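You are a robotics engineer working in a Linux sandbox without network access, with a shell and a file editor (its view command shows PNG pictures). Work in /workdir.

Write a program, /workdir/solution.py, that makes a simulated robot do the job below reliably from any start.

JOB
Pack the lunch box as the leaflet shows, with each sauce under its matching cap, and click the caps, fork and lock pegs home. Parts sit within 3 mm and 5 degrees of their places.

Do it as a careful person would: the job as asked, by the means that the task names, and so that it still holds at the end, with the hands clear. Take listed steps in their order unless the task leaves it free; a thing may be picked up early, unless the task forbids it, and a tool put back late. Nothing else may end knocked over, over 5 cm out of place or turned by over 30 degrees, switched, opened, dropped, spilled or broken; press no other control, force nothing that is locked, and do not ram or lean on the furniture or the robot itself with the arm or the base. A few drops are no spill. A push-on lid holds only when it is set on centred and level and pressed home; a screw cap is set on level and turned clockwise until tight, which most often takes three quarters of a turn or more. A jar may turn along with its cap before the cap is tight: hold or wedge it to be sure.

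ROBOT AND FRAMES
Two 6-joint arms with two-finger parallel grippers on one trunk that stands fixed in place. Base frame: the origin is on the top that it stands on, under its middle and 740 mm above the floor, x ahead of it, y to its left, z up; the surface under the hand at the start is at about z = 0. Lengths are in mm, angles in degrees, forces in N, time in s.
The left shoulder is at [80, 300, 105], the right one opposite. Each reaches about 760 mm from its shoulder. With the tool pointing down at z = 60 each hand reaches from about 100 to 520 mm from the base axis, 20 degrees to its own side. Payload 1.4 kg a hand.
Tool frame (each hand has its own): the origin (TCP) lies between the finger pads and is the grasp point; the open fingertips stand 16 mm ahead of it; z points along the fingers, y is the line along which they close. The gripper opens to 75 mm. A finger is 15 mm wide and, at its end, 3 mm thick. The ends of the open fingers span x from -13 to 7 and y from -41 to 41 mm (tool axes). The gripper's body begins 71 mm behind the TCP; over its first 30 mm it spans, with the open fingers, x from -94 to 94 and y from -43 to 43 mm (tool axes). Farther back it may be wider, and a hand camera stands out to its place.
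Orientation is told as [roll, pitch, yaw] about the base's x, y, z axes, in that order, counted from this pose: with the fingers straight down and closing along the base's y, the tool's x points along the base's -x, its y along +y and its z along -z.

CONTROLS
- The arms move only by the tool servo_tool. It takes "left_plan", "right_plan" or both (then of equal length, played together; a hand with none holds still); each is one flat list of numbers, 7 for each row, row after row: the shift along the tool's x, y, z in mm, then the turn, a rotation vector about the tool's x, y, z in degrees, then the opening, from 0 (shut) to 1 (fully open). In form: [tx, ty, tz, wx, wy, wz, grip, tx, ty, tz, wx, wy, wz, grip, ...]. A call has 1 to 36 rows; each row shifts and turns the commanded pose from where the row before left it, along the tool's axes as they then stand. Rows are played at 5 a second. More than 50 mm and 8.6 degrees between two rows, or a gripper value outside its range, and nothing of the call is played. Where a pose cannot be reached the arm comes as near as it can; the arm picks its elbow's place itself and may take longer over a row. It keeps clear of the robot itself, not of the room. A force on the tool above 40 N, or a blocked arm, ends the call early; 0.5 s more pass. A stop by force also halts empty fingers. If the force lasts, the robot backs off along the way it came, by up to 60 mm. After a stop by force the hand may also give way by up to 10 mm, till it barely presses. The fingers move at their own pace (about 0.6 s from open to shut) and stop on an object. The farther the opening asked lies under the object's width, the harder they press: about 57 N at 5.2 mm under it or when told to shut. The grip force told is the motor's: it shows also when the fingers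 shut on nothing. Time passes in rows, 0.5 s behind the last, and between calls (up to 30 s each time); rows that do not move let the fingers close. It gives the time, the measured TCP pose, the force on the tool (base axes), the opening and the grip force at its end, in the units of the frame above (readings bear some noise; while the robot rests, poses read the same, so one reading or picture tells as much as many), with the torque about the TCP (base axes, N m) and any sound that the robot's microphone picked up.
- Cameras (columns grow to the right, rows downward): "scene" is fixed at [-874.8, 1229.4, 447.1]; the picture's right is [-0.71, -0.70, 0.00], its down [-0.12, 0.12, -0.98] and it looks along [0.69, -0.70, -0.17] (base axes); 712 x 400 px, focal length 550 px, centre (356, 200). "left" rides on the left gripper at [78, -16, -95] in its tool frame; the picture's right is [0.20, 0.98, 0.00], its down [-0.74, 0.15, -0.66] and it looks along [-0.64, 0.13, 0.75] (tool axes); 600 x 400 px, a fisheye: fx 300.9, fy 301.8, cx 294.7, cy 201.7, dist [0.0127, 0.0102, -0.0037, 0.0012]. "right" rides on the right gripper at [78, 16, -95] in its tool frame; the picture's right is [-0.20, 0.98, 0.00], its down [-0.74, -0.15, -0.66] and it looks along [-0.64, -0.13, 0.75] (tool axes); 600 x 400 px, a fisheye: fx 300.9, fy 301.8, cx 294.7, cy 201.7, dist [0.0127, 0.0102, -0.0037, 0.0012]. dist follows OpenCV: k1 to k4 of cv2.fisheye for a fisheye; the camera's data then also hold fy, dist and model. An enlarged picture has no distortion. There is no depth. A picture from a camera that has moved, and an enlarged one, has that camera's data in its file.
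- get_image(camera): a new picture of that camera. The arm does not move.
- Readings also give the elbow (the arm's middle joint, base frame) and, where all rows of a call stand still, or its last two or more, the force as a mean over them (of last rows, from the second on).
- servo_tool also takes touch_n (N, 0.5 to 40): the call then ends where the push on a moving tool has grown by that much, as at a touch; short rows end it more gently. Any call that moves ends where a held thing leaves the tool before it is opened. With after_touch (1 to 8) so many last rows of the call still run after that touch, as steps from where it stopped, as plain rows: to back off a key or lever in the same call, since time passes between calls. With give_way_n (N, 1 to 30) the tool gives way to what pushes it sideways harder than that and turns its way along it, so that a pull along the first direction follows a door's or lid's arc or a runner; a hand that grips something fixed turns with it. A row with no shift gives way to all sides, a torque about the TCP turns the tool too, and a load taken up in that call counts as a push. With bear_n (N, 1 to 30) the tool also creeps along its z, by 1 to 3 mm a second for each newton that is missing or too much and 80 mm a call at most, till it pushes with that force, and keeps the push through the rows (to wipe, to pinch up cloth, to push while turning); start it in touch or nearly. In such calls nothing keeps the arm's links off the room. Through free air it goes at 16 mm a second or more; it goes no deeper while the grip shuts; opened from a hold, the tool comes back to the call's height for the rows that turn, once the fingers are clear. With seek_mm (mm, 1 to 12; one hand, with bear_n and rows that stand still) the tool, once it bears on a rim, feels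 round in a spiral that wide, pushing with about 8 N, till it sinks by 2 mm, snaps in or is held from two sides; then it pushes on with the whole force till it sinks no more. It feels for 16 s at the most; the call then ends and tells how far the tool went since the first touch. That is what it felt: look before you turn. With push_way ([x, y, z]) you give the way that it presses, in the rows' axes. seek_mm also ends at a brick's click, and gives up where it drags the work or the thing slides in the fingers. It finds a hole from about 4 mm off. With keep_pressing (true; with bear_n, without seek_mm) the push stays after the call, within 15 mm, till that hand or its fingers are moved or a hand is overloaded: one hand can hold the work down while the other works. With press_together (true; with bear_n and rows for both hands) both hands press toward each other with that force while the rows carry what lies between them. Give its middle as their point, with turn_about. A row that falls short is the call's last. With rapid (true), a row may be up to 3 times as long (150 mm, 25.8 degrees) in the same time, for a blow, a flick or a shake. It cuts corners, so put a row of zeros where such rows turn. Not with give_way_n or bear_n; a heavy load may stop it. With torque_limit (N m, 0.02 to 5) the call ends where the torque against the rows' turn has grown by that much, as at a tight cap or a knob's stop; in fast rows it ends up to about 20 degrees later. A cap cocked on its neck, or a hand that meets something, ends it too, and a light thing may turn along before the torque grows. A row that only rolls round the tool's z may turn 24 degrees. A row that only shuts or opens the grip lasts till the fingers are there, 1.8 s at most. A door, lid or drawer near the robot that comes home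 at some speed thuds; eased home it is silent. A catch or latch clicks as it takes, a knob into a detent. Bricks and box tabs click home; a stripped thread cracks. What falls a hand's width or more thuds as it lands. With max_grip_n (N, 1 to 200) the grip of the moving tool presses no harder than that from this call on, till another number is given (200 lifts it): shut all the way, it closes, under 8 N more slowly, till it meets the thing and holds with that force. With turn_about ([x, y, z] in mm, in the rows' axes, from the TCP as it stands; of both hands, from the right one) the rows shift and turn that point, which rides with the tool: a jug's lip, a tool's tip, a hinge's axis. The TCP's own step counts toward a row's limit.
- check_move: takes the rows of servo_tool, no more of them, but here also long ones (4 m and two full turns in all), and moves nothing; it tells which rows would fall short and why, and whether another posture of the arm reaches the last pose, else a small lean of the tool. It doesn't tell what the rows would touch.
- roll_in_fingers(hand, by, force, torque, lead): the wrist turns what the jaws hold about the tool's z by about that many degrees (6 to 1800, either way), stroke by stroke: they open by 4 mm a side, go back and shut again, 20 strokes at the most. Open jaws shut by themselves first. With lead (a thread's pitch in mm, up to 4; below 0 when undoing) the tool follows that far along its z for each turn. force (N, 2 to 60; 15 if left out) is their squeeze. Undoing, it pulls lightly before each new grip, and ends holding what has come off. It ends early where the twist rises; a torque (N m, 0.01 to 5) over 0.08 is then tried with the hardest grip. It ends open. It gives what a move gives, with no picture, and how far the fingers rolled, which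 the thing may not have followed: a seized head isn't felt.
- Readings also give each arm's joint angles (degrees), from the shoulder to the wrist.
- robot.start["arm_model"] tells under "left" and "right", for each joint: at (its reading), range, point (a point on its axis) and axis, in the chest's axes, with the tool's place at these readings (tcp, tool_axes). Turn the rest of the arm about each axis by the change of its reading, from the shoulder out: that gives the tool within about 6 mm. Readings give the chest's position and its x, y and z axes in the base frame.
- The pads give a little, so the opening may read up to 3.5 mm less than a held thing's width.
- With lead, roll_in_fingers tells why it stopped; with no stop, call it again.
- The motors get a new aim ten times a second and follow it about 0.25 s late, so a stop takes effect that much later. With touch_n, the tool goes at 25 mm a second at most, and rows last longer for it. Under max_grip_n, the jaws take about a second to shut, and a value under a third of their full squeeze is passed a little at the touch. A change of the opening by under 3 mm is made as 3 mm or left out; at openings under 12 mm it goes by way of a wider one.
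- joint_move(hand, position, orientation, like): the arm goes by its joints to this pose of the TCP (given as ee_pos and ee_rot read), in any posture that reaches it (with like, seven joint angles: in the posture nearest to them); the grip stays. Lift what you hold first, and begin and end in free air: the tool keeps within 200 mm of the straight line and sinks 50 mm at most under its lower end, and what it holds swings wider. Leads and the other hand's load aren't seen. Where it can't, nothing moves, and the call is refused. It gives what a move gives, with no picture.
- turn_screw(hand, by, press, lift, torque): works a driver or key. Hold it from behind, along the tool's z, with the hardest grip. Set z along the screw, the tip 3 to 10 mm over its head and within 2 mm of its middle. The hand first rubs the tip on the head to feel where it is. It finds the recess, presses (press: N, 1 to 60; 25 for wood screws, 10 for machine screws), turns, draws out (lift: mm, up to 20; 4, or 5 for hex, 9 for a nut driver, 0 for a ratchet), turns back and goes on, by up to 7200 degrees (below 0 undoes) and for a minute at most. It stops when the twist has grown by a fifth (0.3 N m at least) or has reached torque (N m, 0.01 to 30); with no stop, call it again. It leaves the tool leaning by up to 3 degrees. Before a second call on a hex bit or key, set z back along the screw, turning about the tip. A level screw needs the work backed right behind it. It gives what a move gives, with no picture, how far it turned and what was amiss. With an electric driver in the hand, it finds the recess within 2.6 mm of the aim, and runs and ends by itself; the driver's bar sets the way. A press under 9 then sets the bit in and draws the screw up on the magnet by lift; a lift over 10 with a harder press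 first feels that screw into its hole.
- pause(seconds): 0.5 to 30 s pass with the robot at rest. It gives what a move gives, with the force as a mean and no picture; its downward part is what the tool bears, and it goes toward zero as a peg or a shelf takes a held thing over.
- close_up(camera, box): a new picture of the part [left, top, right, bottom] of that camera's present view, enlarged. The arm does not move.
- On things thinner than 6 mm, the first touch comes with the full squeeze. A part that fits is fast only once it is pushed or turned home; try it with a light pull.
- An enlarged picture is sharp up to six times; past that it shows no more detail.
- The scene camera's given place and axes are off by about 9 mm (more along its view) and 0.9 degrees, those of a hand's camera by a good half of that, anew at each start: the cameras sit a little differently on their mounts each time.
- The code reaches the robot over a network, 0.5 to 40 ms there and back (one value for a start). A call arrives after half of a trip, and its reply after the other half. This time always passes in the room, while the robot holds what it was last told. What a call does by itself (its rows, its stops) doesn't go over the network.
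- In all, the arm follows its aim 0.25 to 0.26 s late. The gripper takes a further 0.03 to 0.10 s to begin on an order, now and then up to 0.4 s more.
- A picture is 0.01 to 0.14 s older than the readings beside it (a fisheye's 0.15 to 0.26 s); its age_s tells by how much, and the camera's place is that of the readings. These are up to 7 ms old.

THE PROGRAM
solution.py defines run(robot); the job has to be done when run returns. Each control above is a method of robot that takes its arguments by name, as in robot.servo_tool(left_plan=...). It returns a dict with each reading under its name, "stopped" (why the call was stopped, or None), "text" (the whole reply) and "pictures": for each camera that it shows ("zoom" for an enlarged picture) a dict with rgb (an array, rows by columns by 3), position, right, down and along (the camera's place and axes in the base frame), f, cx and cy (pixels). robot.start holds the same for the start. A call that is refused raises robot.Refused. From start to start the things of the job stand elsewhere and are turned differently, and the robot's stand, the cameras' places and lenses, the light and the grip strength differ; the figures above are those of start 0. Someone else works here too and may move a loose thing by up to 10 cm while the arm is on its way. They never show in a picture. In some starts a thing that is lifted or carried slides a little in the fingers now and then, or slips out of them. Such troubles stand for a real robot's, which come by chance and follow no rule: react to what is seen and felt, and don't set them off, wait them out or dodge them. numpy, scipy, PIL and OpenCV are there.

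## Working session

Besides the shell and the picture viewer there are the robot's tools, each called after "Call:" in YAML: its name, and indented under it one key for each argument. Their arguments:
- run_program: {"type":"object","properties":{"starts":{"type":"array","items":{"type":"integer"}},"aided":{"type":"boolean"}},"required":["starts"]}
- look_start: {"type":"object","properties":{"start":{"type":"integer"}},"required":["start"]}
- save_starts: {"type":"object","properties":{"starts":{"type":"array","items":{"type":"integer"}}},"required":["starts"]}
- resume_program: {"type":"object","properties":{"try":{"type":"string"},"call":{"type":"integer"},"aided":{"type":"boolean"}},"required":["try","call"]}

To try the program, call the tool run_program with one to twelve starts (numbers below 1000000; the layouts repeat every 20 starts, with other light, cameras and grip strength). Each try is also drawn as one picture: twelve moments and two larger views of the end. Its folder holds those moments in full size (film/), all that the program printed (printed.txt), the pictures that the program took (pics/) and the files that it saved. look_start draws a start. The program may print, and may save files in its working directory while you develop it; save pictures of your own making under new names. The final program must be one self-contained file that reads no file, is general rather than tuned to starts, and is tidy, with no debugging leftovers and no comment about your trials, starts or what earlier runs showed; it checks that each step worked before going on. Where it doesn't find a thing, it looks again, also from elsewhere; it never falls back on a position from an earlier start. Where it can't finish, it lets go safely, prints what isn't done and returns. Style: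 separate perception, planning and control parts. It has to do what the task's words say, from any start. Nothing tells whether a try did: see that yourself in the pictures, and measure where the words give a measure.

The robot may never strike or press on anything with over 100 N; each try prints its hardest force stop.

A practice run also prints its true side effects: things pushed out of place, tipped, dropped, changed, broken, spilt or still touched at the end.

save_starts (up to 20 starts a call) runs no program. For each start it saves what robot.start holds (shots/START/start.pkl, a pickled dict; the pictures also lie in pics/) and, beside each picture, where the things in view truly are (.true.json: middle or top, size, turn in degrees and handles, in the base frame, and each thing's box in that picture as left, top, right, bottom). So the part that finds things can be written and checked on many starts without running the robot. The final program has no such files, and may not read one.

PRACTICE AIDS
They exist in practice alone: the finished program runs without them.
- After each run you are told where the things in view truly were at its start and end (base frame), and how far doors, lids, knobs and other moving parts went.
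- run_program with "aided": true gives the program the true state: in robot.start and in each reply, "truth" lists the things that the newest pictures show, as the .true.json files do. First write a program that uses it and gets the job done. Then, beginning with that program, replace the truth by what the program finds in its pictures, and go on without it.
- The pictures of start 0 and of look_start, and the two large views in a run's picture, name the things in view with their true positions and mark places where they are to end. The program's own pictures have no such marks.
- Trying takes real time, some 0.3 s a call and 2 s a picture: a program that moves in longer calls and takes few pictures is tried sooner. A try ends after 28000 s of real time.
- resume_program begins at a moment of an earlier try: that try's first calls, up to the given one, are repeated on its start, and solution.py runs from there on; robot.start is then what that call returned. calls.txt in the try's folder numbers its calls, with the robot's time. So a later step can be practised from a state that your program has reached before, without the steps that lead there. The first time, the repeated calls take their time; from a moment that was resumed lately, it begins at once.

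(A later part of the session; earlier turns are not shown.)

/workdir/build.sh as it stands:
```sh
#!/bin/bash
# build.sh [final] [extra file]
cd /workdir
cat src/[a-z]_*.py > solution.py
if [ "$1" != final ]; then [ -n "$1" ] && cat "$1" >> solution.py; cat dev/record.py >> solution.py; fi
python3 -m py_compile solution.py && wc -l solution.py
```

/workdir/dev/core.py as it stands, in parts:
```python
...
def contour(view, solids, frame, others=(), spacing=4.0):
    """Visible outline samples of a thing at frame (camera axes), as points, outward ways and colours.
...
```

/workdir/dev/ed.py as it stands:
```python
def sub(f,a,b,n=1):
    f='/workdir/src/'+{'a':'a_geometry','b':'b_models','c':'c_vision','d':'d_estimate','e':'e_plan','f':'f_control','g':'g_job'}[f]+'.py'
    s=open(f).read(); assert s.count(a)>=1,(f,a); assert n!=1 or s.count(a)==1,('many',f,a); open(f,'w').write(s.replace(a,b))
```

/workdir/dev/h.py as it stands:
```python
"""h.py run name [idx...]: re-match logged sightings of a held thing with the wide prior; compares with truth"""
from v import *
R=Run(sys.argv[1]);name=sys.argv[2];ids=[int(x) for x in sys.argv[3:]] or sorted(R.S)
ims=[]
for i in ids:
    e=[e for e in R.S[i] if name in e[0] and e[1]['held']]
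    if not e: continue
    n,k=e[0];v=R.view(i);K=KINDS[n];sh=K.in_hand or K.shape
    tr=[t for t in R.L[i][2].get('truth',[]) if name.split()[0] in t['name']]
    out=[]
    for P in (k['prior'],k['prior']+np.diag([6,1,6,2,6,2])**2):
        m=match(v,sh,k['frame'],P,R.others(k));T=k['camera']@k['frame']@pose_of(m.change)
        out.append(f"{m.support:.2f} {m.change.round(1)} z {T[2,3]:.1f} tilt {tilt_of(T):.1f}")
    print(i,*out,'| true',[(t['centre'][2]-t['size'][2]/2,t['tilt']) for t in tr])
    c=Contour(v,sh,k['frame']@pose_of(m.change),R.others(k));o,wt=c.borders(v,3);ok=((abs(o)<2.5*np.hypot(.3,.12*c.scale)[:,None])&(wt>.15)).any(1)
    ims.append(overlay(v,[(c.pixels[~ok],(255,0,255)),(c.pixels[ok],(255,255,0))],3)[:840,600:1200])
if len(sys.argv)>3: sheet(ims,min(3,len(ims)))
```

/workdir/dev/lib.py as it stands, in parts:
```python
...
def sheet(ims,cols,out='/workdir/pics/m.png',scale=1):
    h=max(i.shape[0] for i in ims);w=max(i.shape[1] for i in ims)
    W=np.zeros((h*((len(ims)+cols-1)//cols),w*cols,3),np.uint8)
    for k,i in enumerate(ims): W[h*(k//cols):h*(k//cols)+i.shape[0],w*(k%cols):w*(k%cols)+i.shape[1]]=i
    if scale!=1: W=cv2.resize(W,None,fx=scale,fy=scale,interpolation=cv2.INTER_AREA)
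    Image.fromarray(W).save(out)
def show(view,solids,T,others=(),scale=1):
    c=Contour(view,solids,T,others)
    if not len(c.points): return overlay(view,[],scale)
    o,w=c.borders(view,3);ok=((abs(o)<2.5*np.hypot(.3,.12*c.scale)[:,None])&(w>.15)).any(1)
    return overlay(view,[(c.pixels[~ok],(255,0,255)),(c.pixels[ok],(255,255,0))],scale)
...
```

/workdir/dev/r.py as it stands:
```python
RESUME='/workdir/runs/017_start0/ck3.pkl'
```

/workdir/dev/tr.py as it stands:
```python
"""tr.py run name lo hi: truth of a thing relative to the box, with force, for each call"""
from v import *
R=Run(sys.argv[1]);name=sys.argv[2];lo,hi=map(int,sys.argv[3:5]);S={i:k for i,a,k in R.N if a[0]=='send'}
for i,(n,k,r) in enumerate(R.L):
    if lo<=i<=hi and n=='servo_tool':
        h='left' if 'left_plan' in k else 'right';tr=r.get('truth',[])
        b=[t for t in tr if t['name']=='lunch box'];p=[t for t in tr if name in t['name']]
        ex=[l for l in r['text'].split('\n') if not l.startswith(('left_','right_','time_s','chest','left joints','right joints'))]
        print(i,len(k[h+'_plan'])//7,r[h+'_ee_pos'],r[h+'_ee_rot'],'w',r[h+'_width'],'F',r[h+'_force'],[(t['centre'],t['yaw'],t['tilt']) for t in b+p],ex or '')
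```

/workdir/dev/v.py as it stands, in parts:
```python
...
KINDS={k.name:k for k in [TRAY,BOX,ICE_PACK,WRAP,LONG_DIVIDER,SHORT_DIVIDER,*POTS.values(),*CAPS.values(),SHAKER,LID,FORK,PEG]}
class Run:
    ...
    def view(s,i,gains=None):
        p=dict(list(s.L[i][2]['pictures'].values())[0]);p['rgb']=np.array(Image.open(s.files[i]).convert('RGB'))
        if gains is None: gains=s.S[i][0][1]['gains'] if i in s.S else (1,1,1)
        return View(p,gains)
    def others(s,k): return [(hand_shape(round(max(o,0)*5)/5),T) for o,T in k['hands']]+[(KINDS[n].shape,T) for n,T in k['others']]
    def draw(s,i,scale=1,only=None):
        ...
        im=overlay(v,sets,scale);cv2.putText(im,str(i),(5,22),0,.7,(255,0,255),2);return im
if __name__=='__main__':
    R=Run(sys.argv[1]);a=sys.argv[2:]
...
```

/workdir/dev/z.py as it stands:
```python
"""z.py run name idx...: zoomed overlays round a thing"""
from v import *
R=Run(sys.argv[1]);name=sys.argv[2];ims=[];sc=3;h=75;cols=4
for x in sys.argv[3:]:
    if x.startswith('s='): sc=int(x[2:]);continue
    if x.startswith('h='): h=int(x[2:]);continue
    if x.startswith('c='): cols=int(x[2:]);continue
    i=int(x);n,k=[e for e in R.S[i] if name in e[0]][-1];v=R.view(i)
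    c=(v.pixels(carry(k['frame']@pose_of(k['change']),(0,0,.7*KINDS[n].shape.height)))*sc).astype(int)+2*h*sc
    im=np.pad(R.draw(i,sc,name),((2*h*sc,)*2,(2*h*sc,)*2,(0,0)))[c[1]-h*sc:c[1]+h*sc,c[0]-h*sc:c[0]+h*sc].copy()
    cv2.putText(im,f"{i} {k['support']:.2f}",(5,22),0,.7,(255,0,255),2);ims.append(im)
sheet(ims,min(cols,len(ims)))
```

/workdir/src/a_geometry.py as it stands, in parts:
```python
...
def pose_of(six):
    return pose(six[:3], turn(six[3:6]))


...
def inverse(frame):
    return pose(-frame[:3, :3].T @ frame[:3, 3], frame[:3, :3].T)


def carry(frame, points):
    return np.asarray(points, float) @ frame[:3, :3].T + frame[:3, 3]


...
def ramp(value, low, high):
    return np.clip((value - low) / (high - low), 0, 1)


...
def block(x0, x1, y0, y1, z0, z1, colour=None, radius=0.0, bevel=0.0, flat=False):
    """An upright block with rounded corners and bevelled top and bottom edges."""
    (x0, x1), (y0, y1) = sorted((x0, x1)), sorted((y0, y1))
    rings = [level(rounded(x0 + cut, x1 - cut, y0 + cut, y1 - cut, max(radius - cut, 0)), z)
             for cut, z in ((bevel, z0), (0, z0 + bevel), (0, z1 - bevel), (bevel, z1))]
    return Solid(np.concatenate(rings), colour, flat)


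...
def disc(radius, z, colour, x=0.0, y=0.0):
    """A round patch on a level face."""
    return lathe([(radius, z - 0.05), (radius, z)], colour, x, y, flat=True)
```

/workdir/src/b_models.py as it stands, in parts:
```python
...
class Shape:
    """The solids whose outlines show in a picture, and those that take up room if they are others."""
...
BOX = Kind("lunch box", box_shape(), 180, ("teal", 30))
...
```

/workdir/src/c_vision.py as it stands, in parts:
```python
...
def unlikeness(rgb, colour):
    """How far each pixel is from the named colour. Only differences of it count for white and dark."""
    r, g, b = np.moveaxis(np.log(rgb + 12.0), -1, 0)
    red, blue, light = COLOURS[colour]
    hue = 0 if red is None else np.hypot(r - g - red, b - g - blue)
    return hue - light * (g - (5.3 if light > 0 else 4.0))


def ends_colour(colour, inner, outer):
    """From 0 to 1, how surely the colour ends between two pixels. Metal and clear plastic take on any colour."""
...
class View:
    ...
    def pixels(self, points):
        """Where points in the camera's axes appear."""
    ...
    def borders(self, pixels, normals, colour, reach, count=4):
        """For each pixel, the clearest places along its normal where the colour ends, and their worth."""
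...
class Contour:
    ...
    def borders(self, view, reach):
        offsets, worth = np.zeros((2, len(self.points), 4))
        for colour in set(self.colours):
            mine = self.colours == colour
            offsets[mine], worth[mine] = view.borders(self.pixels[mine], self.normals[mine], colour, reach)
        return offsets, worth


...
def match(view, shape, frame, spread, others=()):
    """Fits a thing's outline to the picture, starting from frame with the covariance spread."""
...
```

```bash
cd /workdir/dev && export OMP_NUM_THREADS=1 && python3 tr.py 018 "mustard" 70 82 | cut -c1-260; python3 - <<'E'
from v import *
R=Run('018')
for i in range(74,100):
    t=[t for t in R.L[i][2].get('truth',[]) if 'mustard' in t['name']]
    if t and R.L[i][0]=='get_image': print(i,t)
ids=[i for i in R.files if i>76][:3]
sheet([R.draw(i) for i in ids],3)
E
```

```text
70 4 [231.2, 278.7, 55.9] [-0.7, -19.9, 62.9] w 47.7 F [0.0, 0.5, 0.3] [([234.0, -2.0, 33.0], 90.0, 0), ([228.0, 277.0, 26.0], -88.0, 0)] 
71 3 [230.1, 278.2, 49.6] [-0.7, -19.9, 62.5] w 47.7 F [0.5, 0.3, 0.6] [([234.0, -2.0, 33.0], 90.0, 0), ([228.0, 277.0, 26.0], -88.0, 0)] 
72 2 [230.0, 278.2, 49.5] [-0.7, -19.9, 62.5] w 47.7 F [0.3, -0.7, -0.2] [([234.0, -2.0, 33.0], 90.0, 0), ([228.0, 277.0, 26.0], -88.0, 0)] 
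73 2 [231.1, 278.5, 48.8] [-0.9, -19.9, 62.9] w 47.7 F [-0.8, 0.1, -0.3] [([234.0, -2.0, 33.0], 90.0, 0), ([228.0, 277.0, 26.0], -88.0, 0)] 
74 2 [231.2, 278.3, 48.9] [-0.9, -19.9, 62.9] w 34.9 F [-0.9, 0.5, 0.5] [([234.0, -2.0, 33.0], 90.0, 0), ([229.0, 277.0, 26.0], -88.0, 0)] 
75 6 [232.1, 277.8, 74.9] [-1.4, -20.0, 63.0] w 34.9 F [0.3, -0.7, -0.5] [([234.0, -2.0, 33.0], 90.0, 0), ([229.0, 277.0, 52.0], -88.0, 1)] 
76 36 [241.3, 261.8, 125.5] [-0.9, -18.8, 53.8] w 24.3 F [-0.3, -0.2, -1.2] [([234.0, -2.0, 33.0], 90.0, 0), ([168.0, 278.0, 27.0], -102.0, 153)] ['stopped in row 9 (left hand): the held thing left the tool; the commanded pose is now the measured one']
77 2 [241.6, 261.3, 141.0] [-0.9, -18.7, 53.9] w 12.3 F [0.4, 1.7, -0.7] [([234.0, -2.0, 33.0], 90.0, 0), ([148.0, 291.0, 22.0], -99.0, 180)] 
78 4 [242.5, 261.0, 149.7] [-0.9, -18.6, 53.9] w 75.0 F [-0.6, 1.1, -0.6] [([234.0, -2.0, 33.0], 90.0, 0), ([148.0, 291.0, 22.0], -99.0, 180)] 
79 23 [227.5, 256.2, 143.6] [2.0, -0.7, -12.5] w 75.0 F [-1.0, 0.3, -1.4] [([234.0, -2.0, 33.0], 90.0, 0), ([148.0, 291.0, 22.0], -99.0, 180)] 
81 4 [228.1, 257.4, 143.0] [1.8, -0.4, -12.9] w 75.0 F [-0.3, 0.4, -0.3] [([234.0, -2.0, 33.0], 90.0, 0), ([148.0, 291.0, 22.0], -99.0, 180)] 
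80 [{'name': 'mustard pot', 'centre': [148.0, 291.0, 22.0], 'size': [36.0, 36.0, 44.0], 'yaw': -99.0, 'tilt': 180, 'foot_top_z': [0.0, 44.0]}]
82 [{'name': 'mustard pot', 'centre': [148.0, 291.0, 22.0], 'size': [36.0, 36.0, 44.0], 'yaw': -99.0, 'tilt': 180, 'foot_top_z': [0.0, 44.0]}]
84 [{'name': 'mustard pot', 'centre': [148.0, 291.0, 22.0], 'size': [36.0, 36.0, 44.0], 'yaw': -99.0, 'tilt': 180, 'foot_top_z': [0.0, 44.0]}]
86 [{'name': 'mustard pot', 'centre': [148.0, 291.0, 22.0], 'size': [36.0, 36.0, 44.0], 'yaw': -99.0, 'tilt': 180, 'foot_top_z': [0.0, 44.0]}]
88 [{'name': 'mustard pot', 'centre': [148.0, 291.0, 22.0], 'size': [36.0, 36.0, 44.0], 'yaw': -99.0, 'tilt': 180, 'foot_top_z': [0.0, 44.0]}]
90 [{'name': 'mustard pot', 'centre': [148.0, 291.0, 22.0], 'size': [36.0, 36.0, 44.0], 'yaw': -99.0, 'tilt': 180, 'foot_top_z': [0.0, 44.0]}]
92 [{'name': 'mustard pot', 'centre': [148.0, 291.0, 22.0], 'size': [36.0, 36.0, 44.0], 'yaw': -99.0, 'tilt': 180, 'foot_top_z': [0.0, 44.0]}]
94 [{'name': 'mustard pot', 'centre': [148.0, 291.0, 22.0], 'size': [36.0, 36.0, 44.0], 'yaw': -99.0, 'tilt': 180, 'foot_top_z': [0.0, 44.0]}]
96 [{'name': 'mustard pot', 'centre': [148.0, 291.0, 22.0], 'size': [36.0, 36.0, 44.0], 'yaw': -99.0, 'tilt': 180, 'foot_top_z': [0.0, 44.0]}]
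98 [{'name': 'mustard pot', 'centre': [148.0, 291.0, 22.0], 'size': [36.0, 36.0, 44.0], 'yaw': -99.0, 'tilt': 180, 'foot_top_z': [0.0, 44.0]}]
```

View /workdir/pics/m.png

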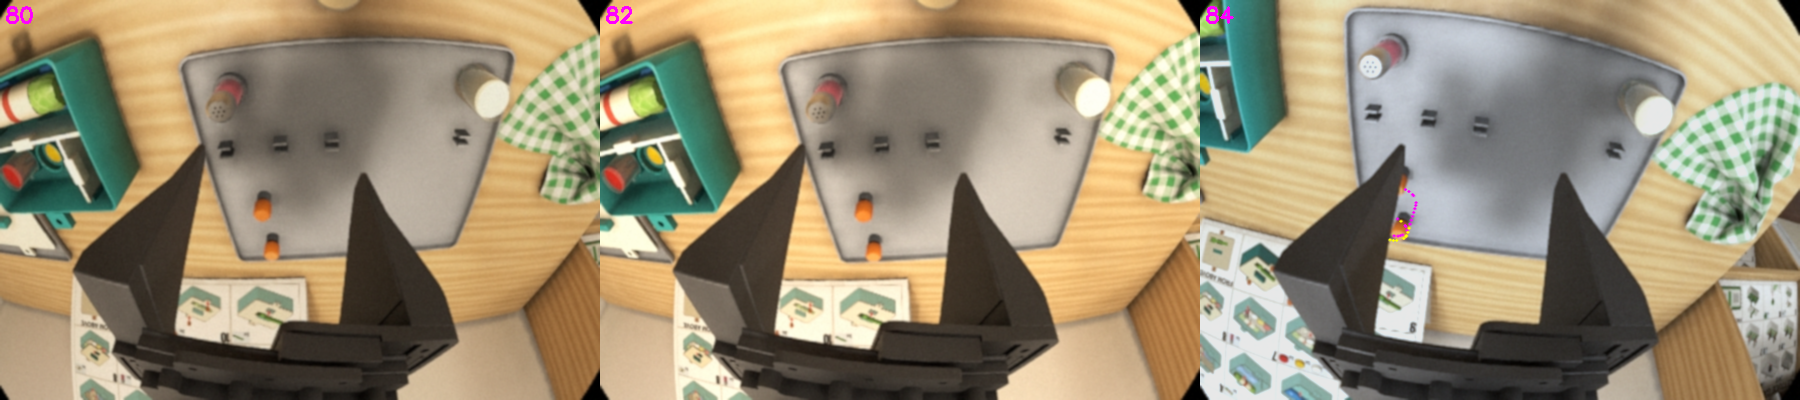

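```bash
cd /workdir && head -3 runs/018_start0/calls.txt; sed -n '228,232p' runs/018_start0/calls.txt | cut -c1-150; cd dev && python3 - <<'E'
from ed import sub
sub('e','(0, 0, 35), 36, 12, BOX','(0, 0, 33), 36, 18, BOX')
E
cd .. && echo "RESUME='/workdir/runs/018_start0/ck5.pkl'" > dev/r.py && ./build.sh dev/r.py
```

```text
1 4.5 s servo_tool
2 5.7 s servo_tool
3 5.7 s get_image
228 409.8 s servo_tool
229 411.1 s servo_tool
230 411.1 s get_image
231 419.1 s servo_tool
232 424.6 s servo_tool
1716 solution.py
```

Call:
resume_program:
  try: "018_start0"
  call: 230
  aided: true

```text
start 0: the program ran to its end; ended at 754 s after 150 calls; force stops 0; side effects: none; picture: runs/019_start0/film.png
truly, at the start (base frame, mm): lunch box middle [342.0, 25.0, 33.0], turned 97.0 degrees; ice pack middle [410.0, 371.0, 12.0], turned -88.0 degrees; rolled lettuce wrap middle [340.0, 368.0, 20.0], turned -88.0 degrees; long divider middle [281.0, 354.0, 30.0], turned -88.0 degrees; short divider middle [285.0, 219.0, 30.0], turned -88.0 degrees; ketchup pot middle [226.0, 347.0, 26.0], turned -88.0 degrees; mustard pot middle [228.0, 277.0, 26.0], turned -88.0 degrees; mayo pot middle [223.0, 417.0, 26.0], turned -88.0 degrees; mini shaker middle [229.0, 207.0, 29.0], turned -88.0 degrees; lunch box lid middle [359.0, -229.0, 20.0], turned -92.0 degrees; red pot cap middle [294.0, -372.0, 10.0], turned -92.0 degrees; yellow pot cap middle [430.0, -376.0, 10.0], turned -92.0 degrees; white pot cap middle [362.0, -374.0, 10.0], turned -92.0 degrees; lunch fork middle [236.0, -216.0, 17.0], turned -92.0 degrees; lock peg middle [415.0, 224.0, 19.0], turned -88.0 degrees; lock peg middle [350.0, 221.0, 19.0], turned -88.0 degrees
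truly, at the end (base frame, mm): lunch box middle [234.0, -3.0, 33.0], turned 90.0 degrees; ice pack middle [193.0, -2.0, 12.0], turned 90.0 degrees; rolled lettuce wrap middle [192.0, -3.0, 36.0], turned -90.0 degrees; long divider middle [229.0, -3.0, 30.0], turned 90.0 degrees; short divider middle [266.0, 54.0, 28.0], turned -7.0 degrees; ketchup pot middle [270.0, -70.0, 26.0], turned 123.0 degrees; mustard pot middle [271.0, -25.0, 26.0], turned 151.0 degrees; mayo pot middle [223.0, 417.0, 26.0], turned -88.0 degrees; mini shaker middle [229.0, 207.0, 29.0], turned -88.0 degrees; lunch box lid middle [359.0, -229.0, 20.0], turned -92.0 degrees; red pot cap middle [294.0, -372.0, 10.0], turned -92.0 degrees; yellow pot cap middle [430.0, -376.0, 10.0], turned -92.0 degrees; white pot cap middle [362.0, -374.0, 10.0], turned -92.0 degrees; lunch fork middle [236.0, -216.0, 17.0], turned -92.0 degrees; lock peg middle [415.0, 224.0, 19.0], turned -88.0 degrees; lock peg middle [350.0, 221.0, 19.0], turned -88.0 degrees
[5 @call 0 cpu 1] mustard pot: merit 1.28 yaw 45 lean 18 miss [-0.   0.7 -0.2 -0.1  0.   0.1] width 35.0 16.0
   see 0.92/83 1.00/386 1.00 chg [-0.1 -0.5  1.7 -0.2  0.1  0.5] off [-1.2 -3.3 79.2 -0.2  0.2  1.1] sd [0.3 0.4 0.4 0.3 0.2 0.7]
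   see 0.97/87 0.98/308 0.98 chg [-0.4  0.   0.2  0.2  0.2 -0. ] off [ 0.4 -1.1 14.2  0.2 -0.  -0.1] sd [0.3 0.3 0.3 0.2 0.2 0.7]
   see 0.97/88 1.00/309 1.00 chg [-0.2 -0.1  0.1  0.1 -0.  -0. ] off [ 0.4  0.3 15.1  0.3 -0.2 -0. ] sd [0.3 0.3 0.3 0.2 0.2 0.7]
   down [-0.5  0.6  0.4 -0.1  0.1  0. ] [-1.1, 0.1, 4.0] 0
   set 0.85/97 [-0.1  0.6  0.5 -0.2  0.1 -0. ]
[6 @call 35 cpu 2] Trying again: the mayo pot could not be approached
Trying again: the mayo pot could not be approached
Trying again: the mayo pot could not be approached
Trying again: the mayo pot could not be approached
Trying again: the mayo pot could not be approached
Traceback (most recent call last):
  File "solution.py", line 1713, in run
    try: (_resume if RESUME else _run)(Recorder(robot))
         ~~~~~~~~~~~~~~~~~~~~~~~~~~~~~^^^^^^^^^^^^^^^^^
  File "solution.py", line 1710, in _resume
    packer.work()
    ~~~~~~~~~~~^^
  File "solution.py", line 1630, in work
    self.carry_out(step)
    ~~~~~~~~~~~~~~^^^^^^
  File "solution.py", line 1702, in carry_out
    return _carry_out(self, step)
  File "solution.py", line 1647, in carry_out
    raise Trouble(f"the {part.name} is not in its place")
<run_path>.Trouble: the mayo pot is not in its place
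```

```bash
cd /workdir/dev && export OMP_NUM_THREADS=1 && python3 - <<'E'
from v import *
for run in ('018','019'):
    R=Run(run);last=None
    for i,(n,k,r) in enumerate(R.L):
        t=[(t['centre'],t['yaw'],t['tilt']) for t in r.get('truth',[]) if 'short' in t['name']]
        if t and t!=last and (i>20 or run=='019'): print(run,i,t,r.get('left_ee_pos'),r.get('left_ee_rot'),r.get('left_width'))
        last=t or last
E
python3 v.py 019 | sed -n '1,16p'; python3 v.py 019 35 37 39 41 43 45
```

```text
018 21 [([268.0, 51.0, 52.0], 0.0, 2)] [267.2, 47.3, 92.5] [-0.3, -12.1, 2.3] 10.9
018 22 [([269.0, 51.0, 44.0], 0.0, 2)] [267.4, 46.7, 84.8] [-0.4, -12.1, 2.3] 10.9
018 23 [([268.0, 51.0, 35.0], 0.0, 2)] [267.1, 47.1, 75.9] [-0.4, -12.1, 2.3] 10.9
018 24 [([268.0, 51.0, 31.0], 0.0, 2)] [267.4, 47.0, 72.0] [-0.5, -12.1, 2.4] 10.9
018 26 [([268.0, 51.0, 30.0], 0.0, 0)] [267.3, 46.9, 72.1] [-0.5, -12.1, 2.4] 17.9
019 0 [([263.0, 55.0, 66.0], -4.0, 35)] [270.9, -73.2, 110.4] [0.7, -20.3, -87.2] 74.7
019 1 [([266.0, 54.0, 28.0], -7.0, 94)] [280.2, 188.9, 106.7] [-0.3, -15.8, 3.3] 74.7
False
3 270_left.png mustard pot:0.85 mustard pot:0.84
5 272_left.png mustard pot:0.92 mustard pot:0.92
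12 280_left.png mustard pot:0.92 mustard pot:0.94 lunch box:1.00 lunch box:1.00
22 290_left.png mustard pot:0.97 mustard pot:0.99 lunch box:0.98 lunch box:0.99
28 296_left.png mustard pot:0.97 mustard pot:0.97 lunch box:1.00 lunch box:1.00
35 303_left.png lunch box:0.99 lunch box:0.99 mustard pot:0.85 mustard pot:0.87
38 307_left.png mayo pot:0.78 mayo pot:0.77
40 309_left.png mayo pot:0.15 mayo pot:0.18 mayo pot:0.40 mayo pot:0.51 mayo pot:0.25 mayo pot:0.31 mayo pot:0.34
42 311_left.png mayo pot:0.87 mayo pot:0.55 mayo pot:0.41 mayo pot:0.44 mayo pot:0.40
44 313_left.png mayo pot:0.54 mayo pot:0.55 mayo pot:0.51 mayo pot:0.38 mayo pot:0.40 mayo pot:0.42 mayo pot:0.34
46 316_left.png mayo pot:0.88 mayo pot:0.52 mayo pot:0.51 mayo pot:0.34 mayo pot:0.30
48 318_left.png mayo pot:0.57 mayo pot:0.57
50 320_left.png mayo pot:0.14 mayo pot:0.17 mayo pot:0.42 mayo pot:0.35 mayo pot:0.27 mayo pot:0.23 mayo pot:0.30
52 322_left.png mayo pot:0.90 mayo pot:0.59 mayo pot:0.48 mayo pot:0.27 mayo pot:0.36
54 324_left.png mayo pot:0.56 mayo pot:0.53Traceback (most recent call last):
  File "/workdir/dev/v.py", line 42, in <module>
    sheet([R.draw(int(i),sc) for i in a],min(cols,len(a)))
           ~~~~~~^^^^^^^^^^^
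  File "/workdir/dev/v.py", line 22, in draw
    v=s.view(i);sets=[];best={}
  File "/workdir/dev/v.py", line 17, in view
    p=dict(list(s.L[i][2]['pictures'].values())[0]);p['rgb']=np.array(Image.open(s.files[i]).convert('RGB'))
           ~~~~~~~~~~~~~~~~~~~~~~~~~~~~~~~~~~~~^^^
IndexError: list index out of range
```

View /workdir/pics/m.png

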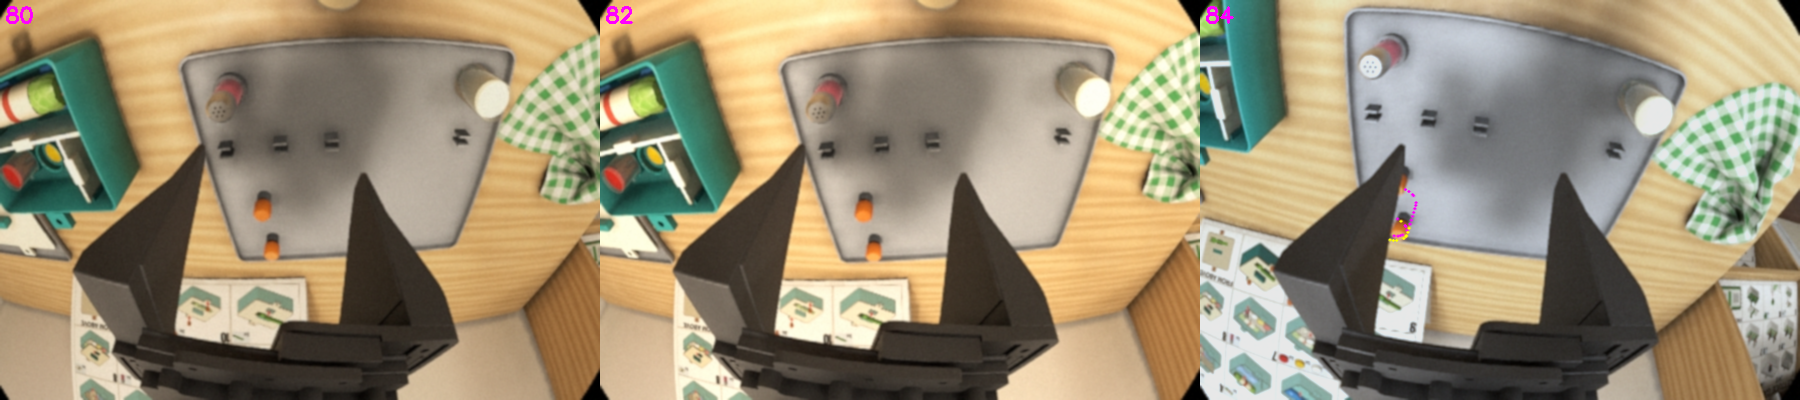

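```bash
cd /workdir/dev && export OMP_NUM_THREADS=1 && python3 z.py 019 mayo 38 40 42 44 s=3 h=70
```

```text
(no output)
```

View /workdir/pics/m.png

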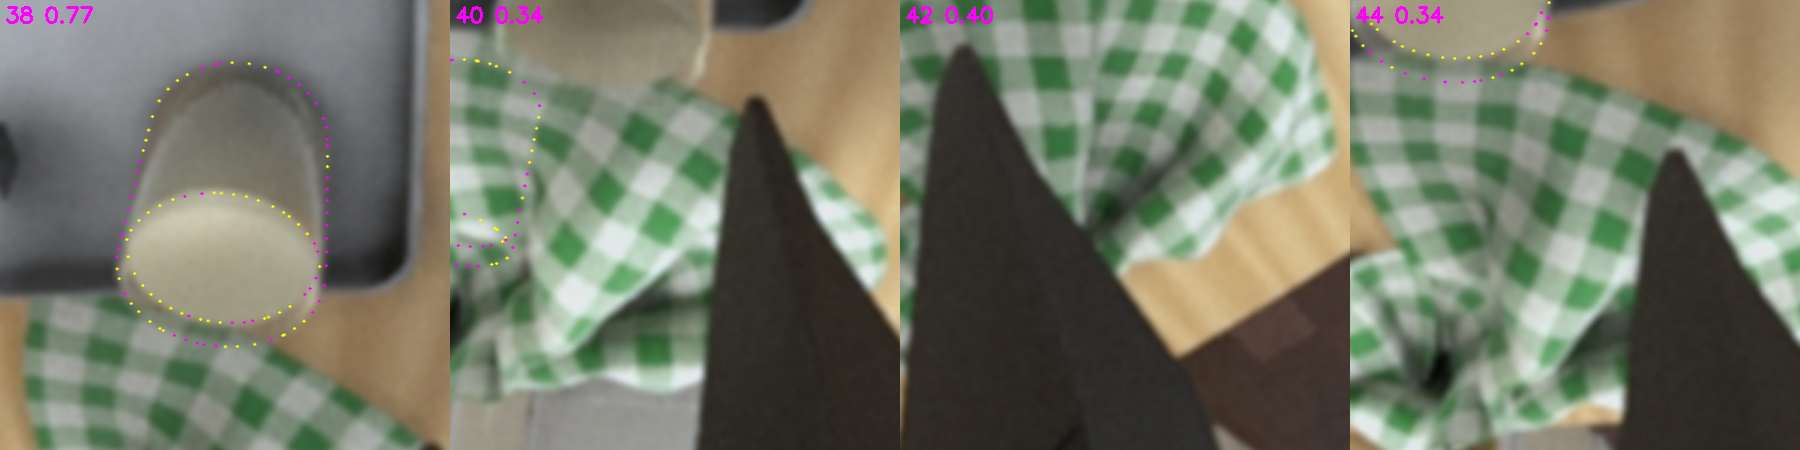

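```bash
cd /workdir/dev && export OMP_NUM_THREADS=1 && cat > z0.py <<'E'
"""z0.py run name idx...: re-match the first sighting with the current sources; zoomed overlays"""
from v import *
def rematch(R,i,name,wide=None):
    n,k=[e for e in R.S[i] if name in e[0]][0];v=R.view(i);K=KINDS[n];sh=k['held'] and K.in_hand or K.shape
    m=match(v,sh,k['frame'],k['prior']+(np.diag(wide)**2 if wide is not None else 0),R.others(k));return v,sh,k,m
if __name__=='__main__':
    R=Run(sys.argv[1]);name=sys.argv[2];ims=[];sc=3;h=70;cols=4;pic=1
    for x in sys.argv[3:]:
        if x.startswith('s='): sc=int(x[2:]);continue
        if x.startswith('h='): h=int(x[2:]);continue
        if x.startswith('c='): cols=int(x[2:]);continue
        if x.startswith('r='): R=Run(x[2:]);continue
        if x.startswith('n='): name=x[2:];continue
        i=int(x);v,sh,k,m=rematch(R,i,name);T=k['frame']@pose_of(m.change)
        print(i,name,f"{k['support']:.2f} -> {m.support:.2f} len {m.length:.0f}",m.change.round(1))
        c=(v.pixels(carry(T,(0,0,.6*sh.height)))*sc).astype(int)+2*h*sc
        im=np.pad(show(v,sh,T,R.others(k),sc),((2*h*sc,)*2,(2*h*sc,)*2,(0,0)))[c[1]-h*sc:c[1]+h*sc,c[0]-h*sc:c[0]+h*sc].copy()
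        cv2.putText(im,f"{i} {m.support:.2f}",(5,22),0,.7,(255,0,255),2);ims.append(im)
    sheet(ims,min(cols,len(ims)))
E
python3 z0.py 019 mayo h=80 s=2 38 40 44 48 50 n=mustard 5 22
```

```text
38 mayo 0.78 -> 0.78 len 92 [-0.9  0.2  0.3  1.2  0.2  0. ]
40 mayo 0.15 -> 0.15 len 18 [0.6 1.3 0.2 0.1 0.  0.1]
44 mayo 0.54 -> 0.54 len 64 [ 0.4  0.4  0.1 -0.   0.2 -0. ]
48 mayo 0.57 -> 0.57 len 67 [-0.1  0.   0.  -0.1  0.2 -0. ]
50 mayo 0.14 -> 0.14 len 17 [ 0.1 -0.4 -0.8 -0.1  0.3  0. ]
5 mustard 0.92 -> 0.92 len 108 [ 0.1 -0.2 -0.1  0.2  0.1  0. ]
22 mustard 0.97 -> 0.97 len 87 [-0.4  0.   0.2  0.2  0.2 -0. ]
```

View /workdir/pics/m.png

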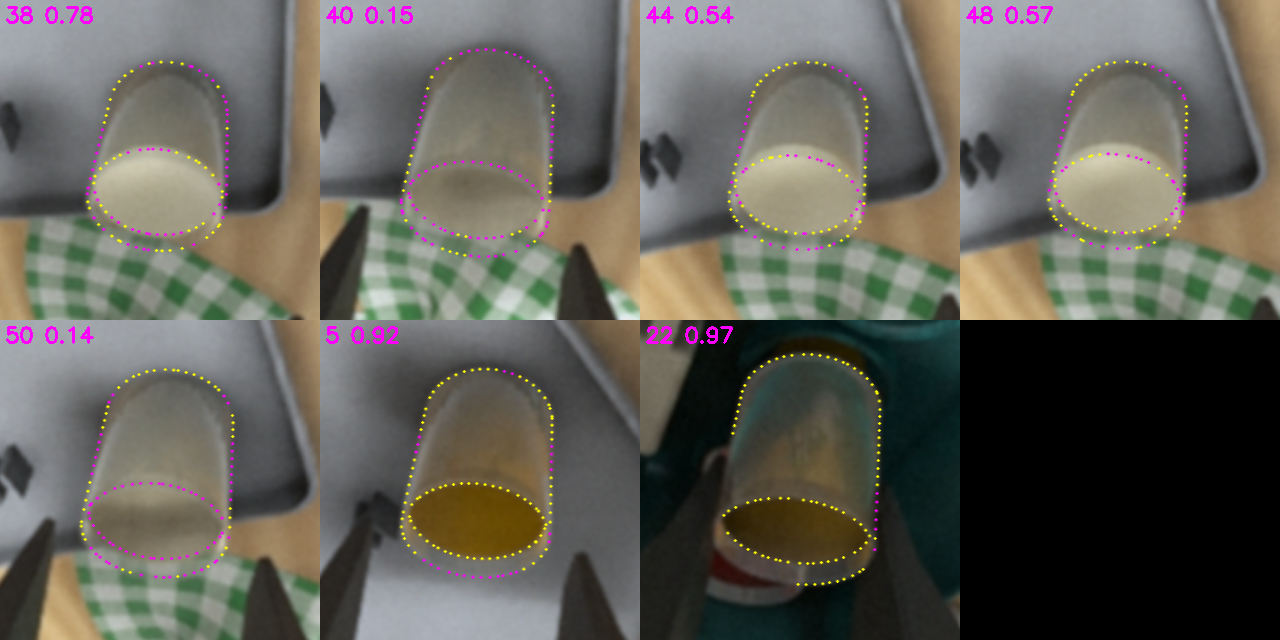

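```bash
cd /workdir/dev && export OMP_NUM_THREADS=1 && python3 - <<'E'
from ed import sub
sub('c','''def ends_colour(colour, inner, outer):
    """From 0 to 1, how surely the colour ends between two pixels. Metal and clear plastic take on any colour."""
    if colour in ("metal", "clear"):
        return 0.7 * ramp(np.abs(np.log((inner + 12) / (outer + 12))).max(-1), 0.04, 0.25)
    if colour == "shaded":
        neutral = ramp(-unlikeness(inner, "grey"), -0.6, -0.35)
        return np.maximum(ends_colour("cream", inner, outer), neutral * ends_colour("clear", inner, outer))
''','''def ends_colour(colour, inner, outer, shade=False):
    """From 0 to 1, how surely the colour ends between two pixels.

    Metal and clear plastic take on any colour; with shade, pale things may be darker than what is behind them.
    """
    if colour in ("metal", "clear"):
        return 0.7 * ramp(np.abs(np.log((inner + 12) / (outer + 12))).max(-1), 0.03, 0.2)
    if shade and colour in ("white", "cream"):
        neutral = ramp(-unlikeness(inner, "grey"), -0.6, -0.35)
        return np.maximum(ends_colour(colour, inner, outer), 0.8 * neutral * ends_colour("clear", inner, outer))
''')
sub('c','def borders(self, pixels, normals, colour, reach, count=4):','def borders(self, pixels, normals, colour, reach, shade, count=4):')
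sub('c','worth = ends_colour(colour, inner, outer) * ramp(contrast, 1.2, 6)','worth = ends_colour(colour, inner, outer, shade) * ramp(contrast, 1.0, 5)')
sub('c','def borders(self, view, reach):','def borders(self, view, reach, shade=True):')
sub('c','self.normals[mine], colour, reach)','self.normals[mine], colour, reach, shade)')
sub('c','def match(view, shape, frame, spread, others=()):','def match(view, shape, frame, spread, others=(), shade=True):')
sub('c','offsets, worth = contour.borders(view, reach)','offsets, worth = contour.borders(view, reach, shade)')
sub('d','inverse(hand.camera.pose) @ thing.pose, prior, others)','inverse(hand.camera.pose) @ thing.pose, prior, others, shade=thing.found)')
sub('b','''    if held:
        return Shape([block(*plate, 0, 50.7, "shaded"), block(*handle, 36, 50.5, "shaded")])
    return Shape([block(*plate, 0, 50.7, "cream"), block(*handle, 36, 50.5, "cream"),
                  block(*plate, 50.7, 50.75, "white"), block(*handle, 50.5, 50.55, "white")])
''','''    tops = [] if held else [block(*plate, 50.7, 50.75, "white"), block(*handle, 50.5, 50.55, "white")]
    return Shape([block(*plate, 0, 50.7, "cream"), block(*handle, 36, 50.5, "cream")] + tops)
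''')
sub('b','''    return Shape([disc(17.1, 38.5, colour), disc(17.4''','''    if colour == "white":  # the wall does not change this colour
        return Shape([disc(17.1, 38.5, colour), body])
    return Shape([disc(17.1, 38.5, colour), disc(17.4''')
E
python3 z0.py 019 mayo h=80 s=2 38 40 44 48 50 42 46 n=mustard 5; python3 h.py 017 "short div" | head -3
```

```text
38 mayo 0.78 -> 0.77 len 94 [ 0.   1.6 -0.3 -0.5 -0.1  0.1]
40 mayo 0.15 -> 0.37 len 46 [ 0.6  1.3 -0.   0.   0.   0. ]
44 mayo 0.54 -> 0.72 len 88 [ 0.5  0.5  0.2 -0.5  0.4 -0. ]
48 mayo 0.57 -> 0.71 len 87 [-0.1  0.1  0.1 -0.6  0.6 -0. ]
50 mayo 0.14 -> 0.61 len 74 [ 0.7  0.6 -0.1 -0.   0.2 -0. ]
42 mayo 0.87 -> 0.89 len 117 [-0.3  1.  -0.2 -1.3  0.2 -0. ]
46 mayo 0.88 -> 0.89 len 114 [ 0.   0.  -0.2 -1.   0.7 -0. ]
5 mustard 0.92 -> 0.92 len 109 [ 0.1 -0.2 -0.1  0.2  0.1  0. ]
179 0.89 [ 0.3 -0.2 -3.1  0.1 -2.1  0.1] z 72.8 tilt 2.3 0.92 [ 2.9  0.1 -6.8  0.1 -4.6  0. ] z 69.1 tilt 4.8 | true [(68.0, 3)]
183 0.89 [ 0.1 -0.   0.6  0.1 -0.6 -0. ] z 70.6 tilt 0.5 0.92 [ 2.3  0.2 -3.9 -0.1 -1.9  0. ] z 66.2 tilt 1.8 | true [(65.0, 1)]
186 0.86 [-0.2  0.   0.4 -0.   0.4  0.1] z 70.5 tilt 0.1 0.93 [ 1.5  0.3 -4.1 -0.2  0.   0.2] z 66.0 tilt 0.3 | true [(65.0, 0)]
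```

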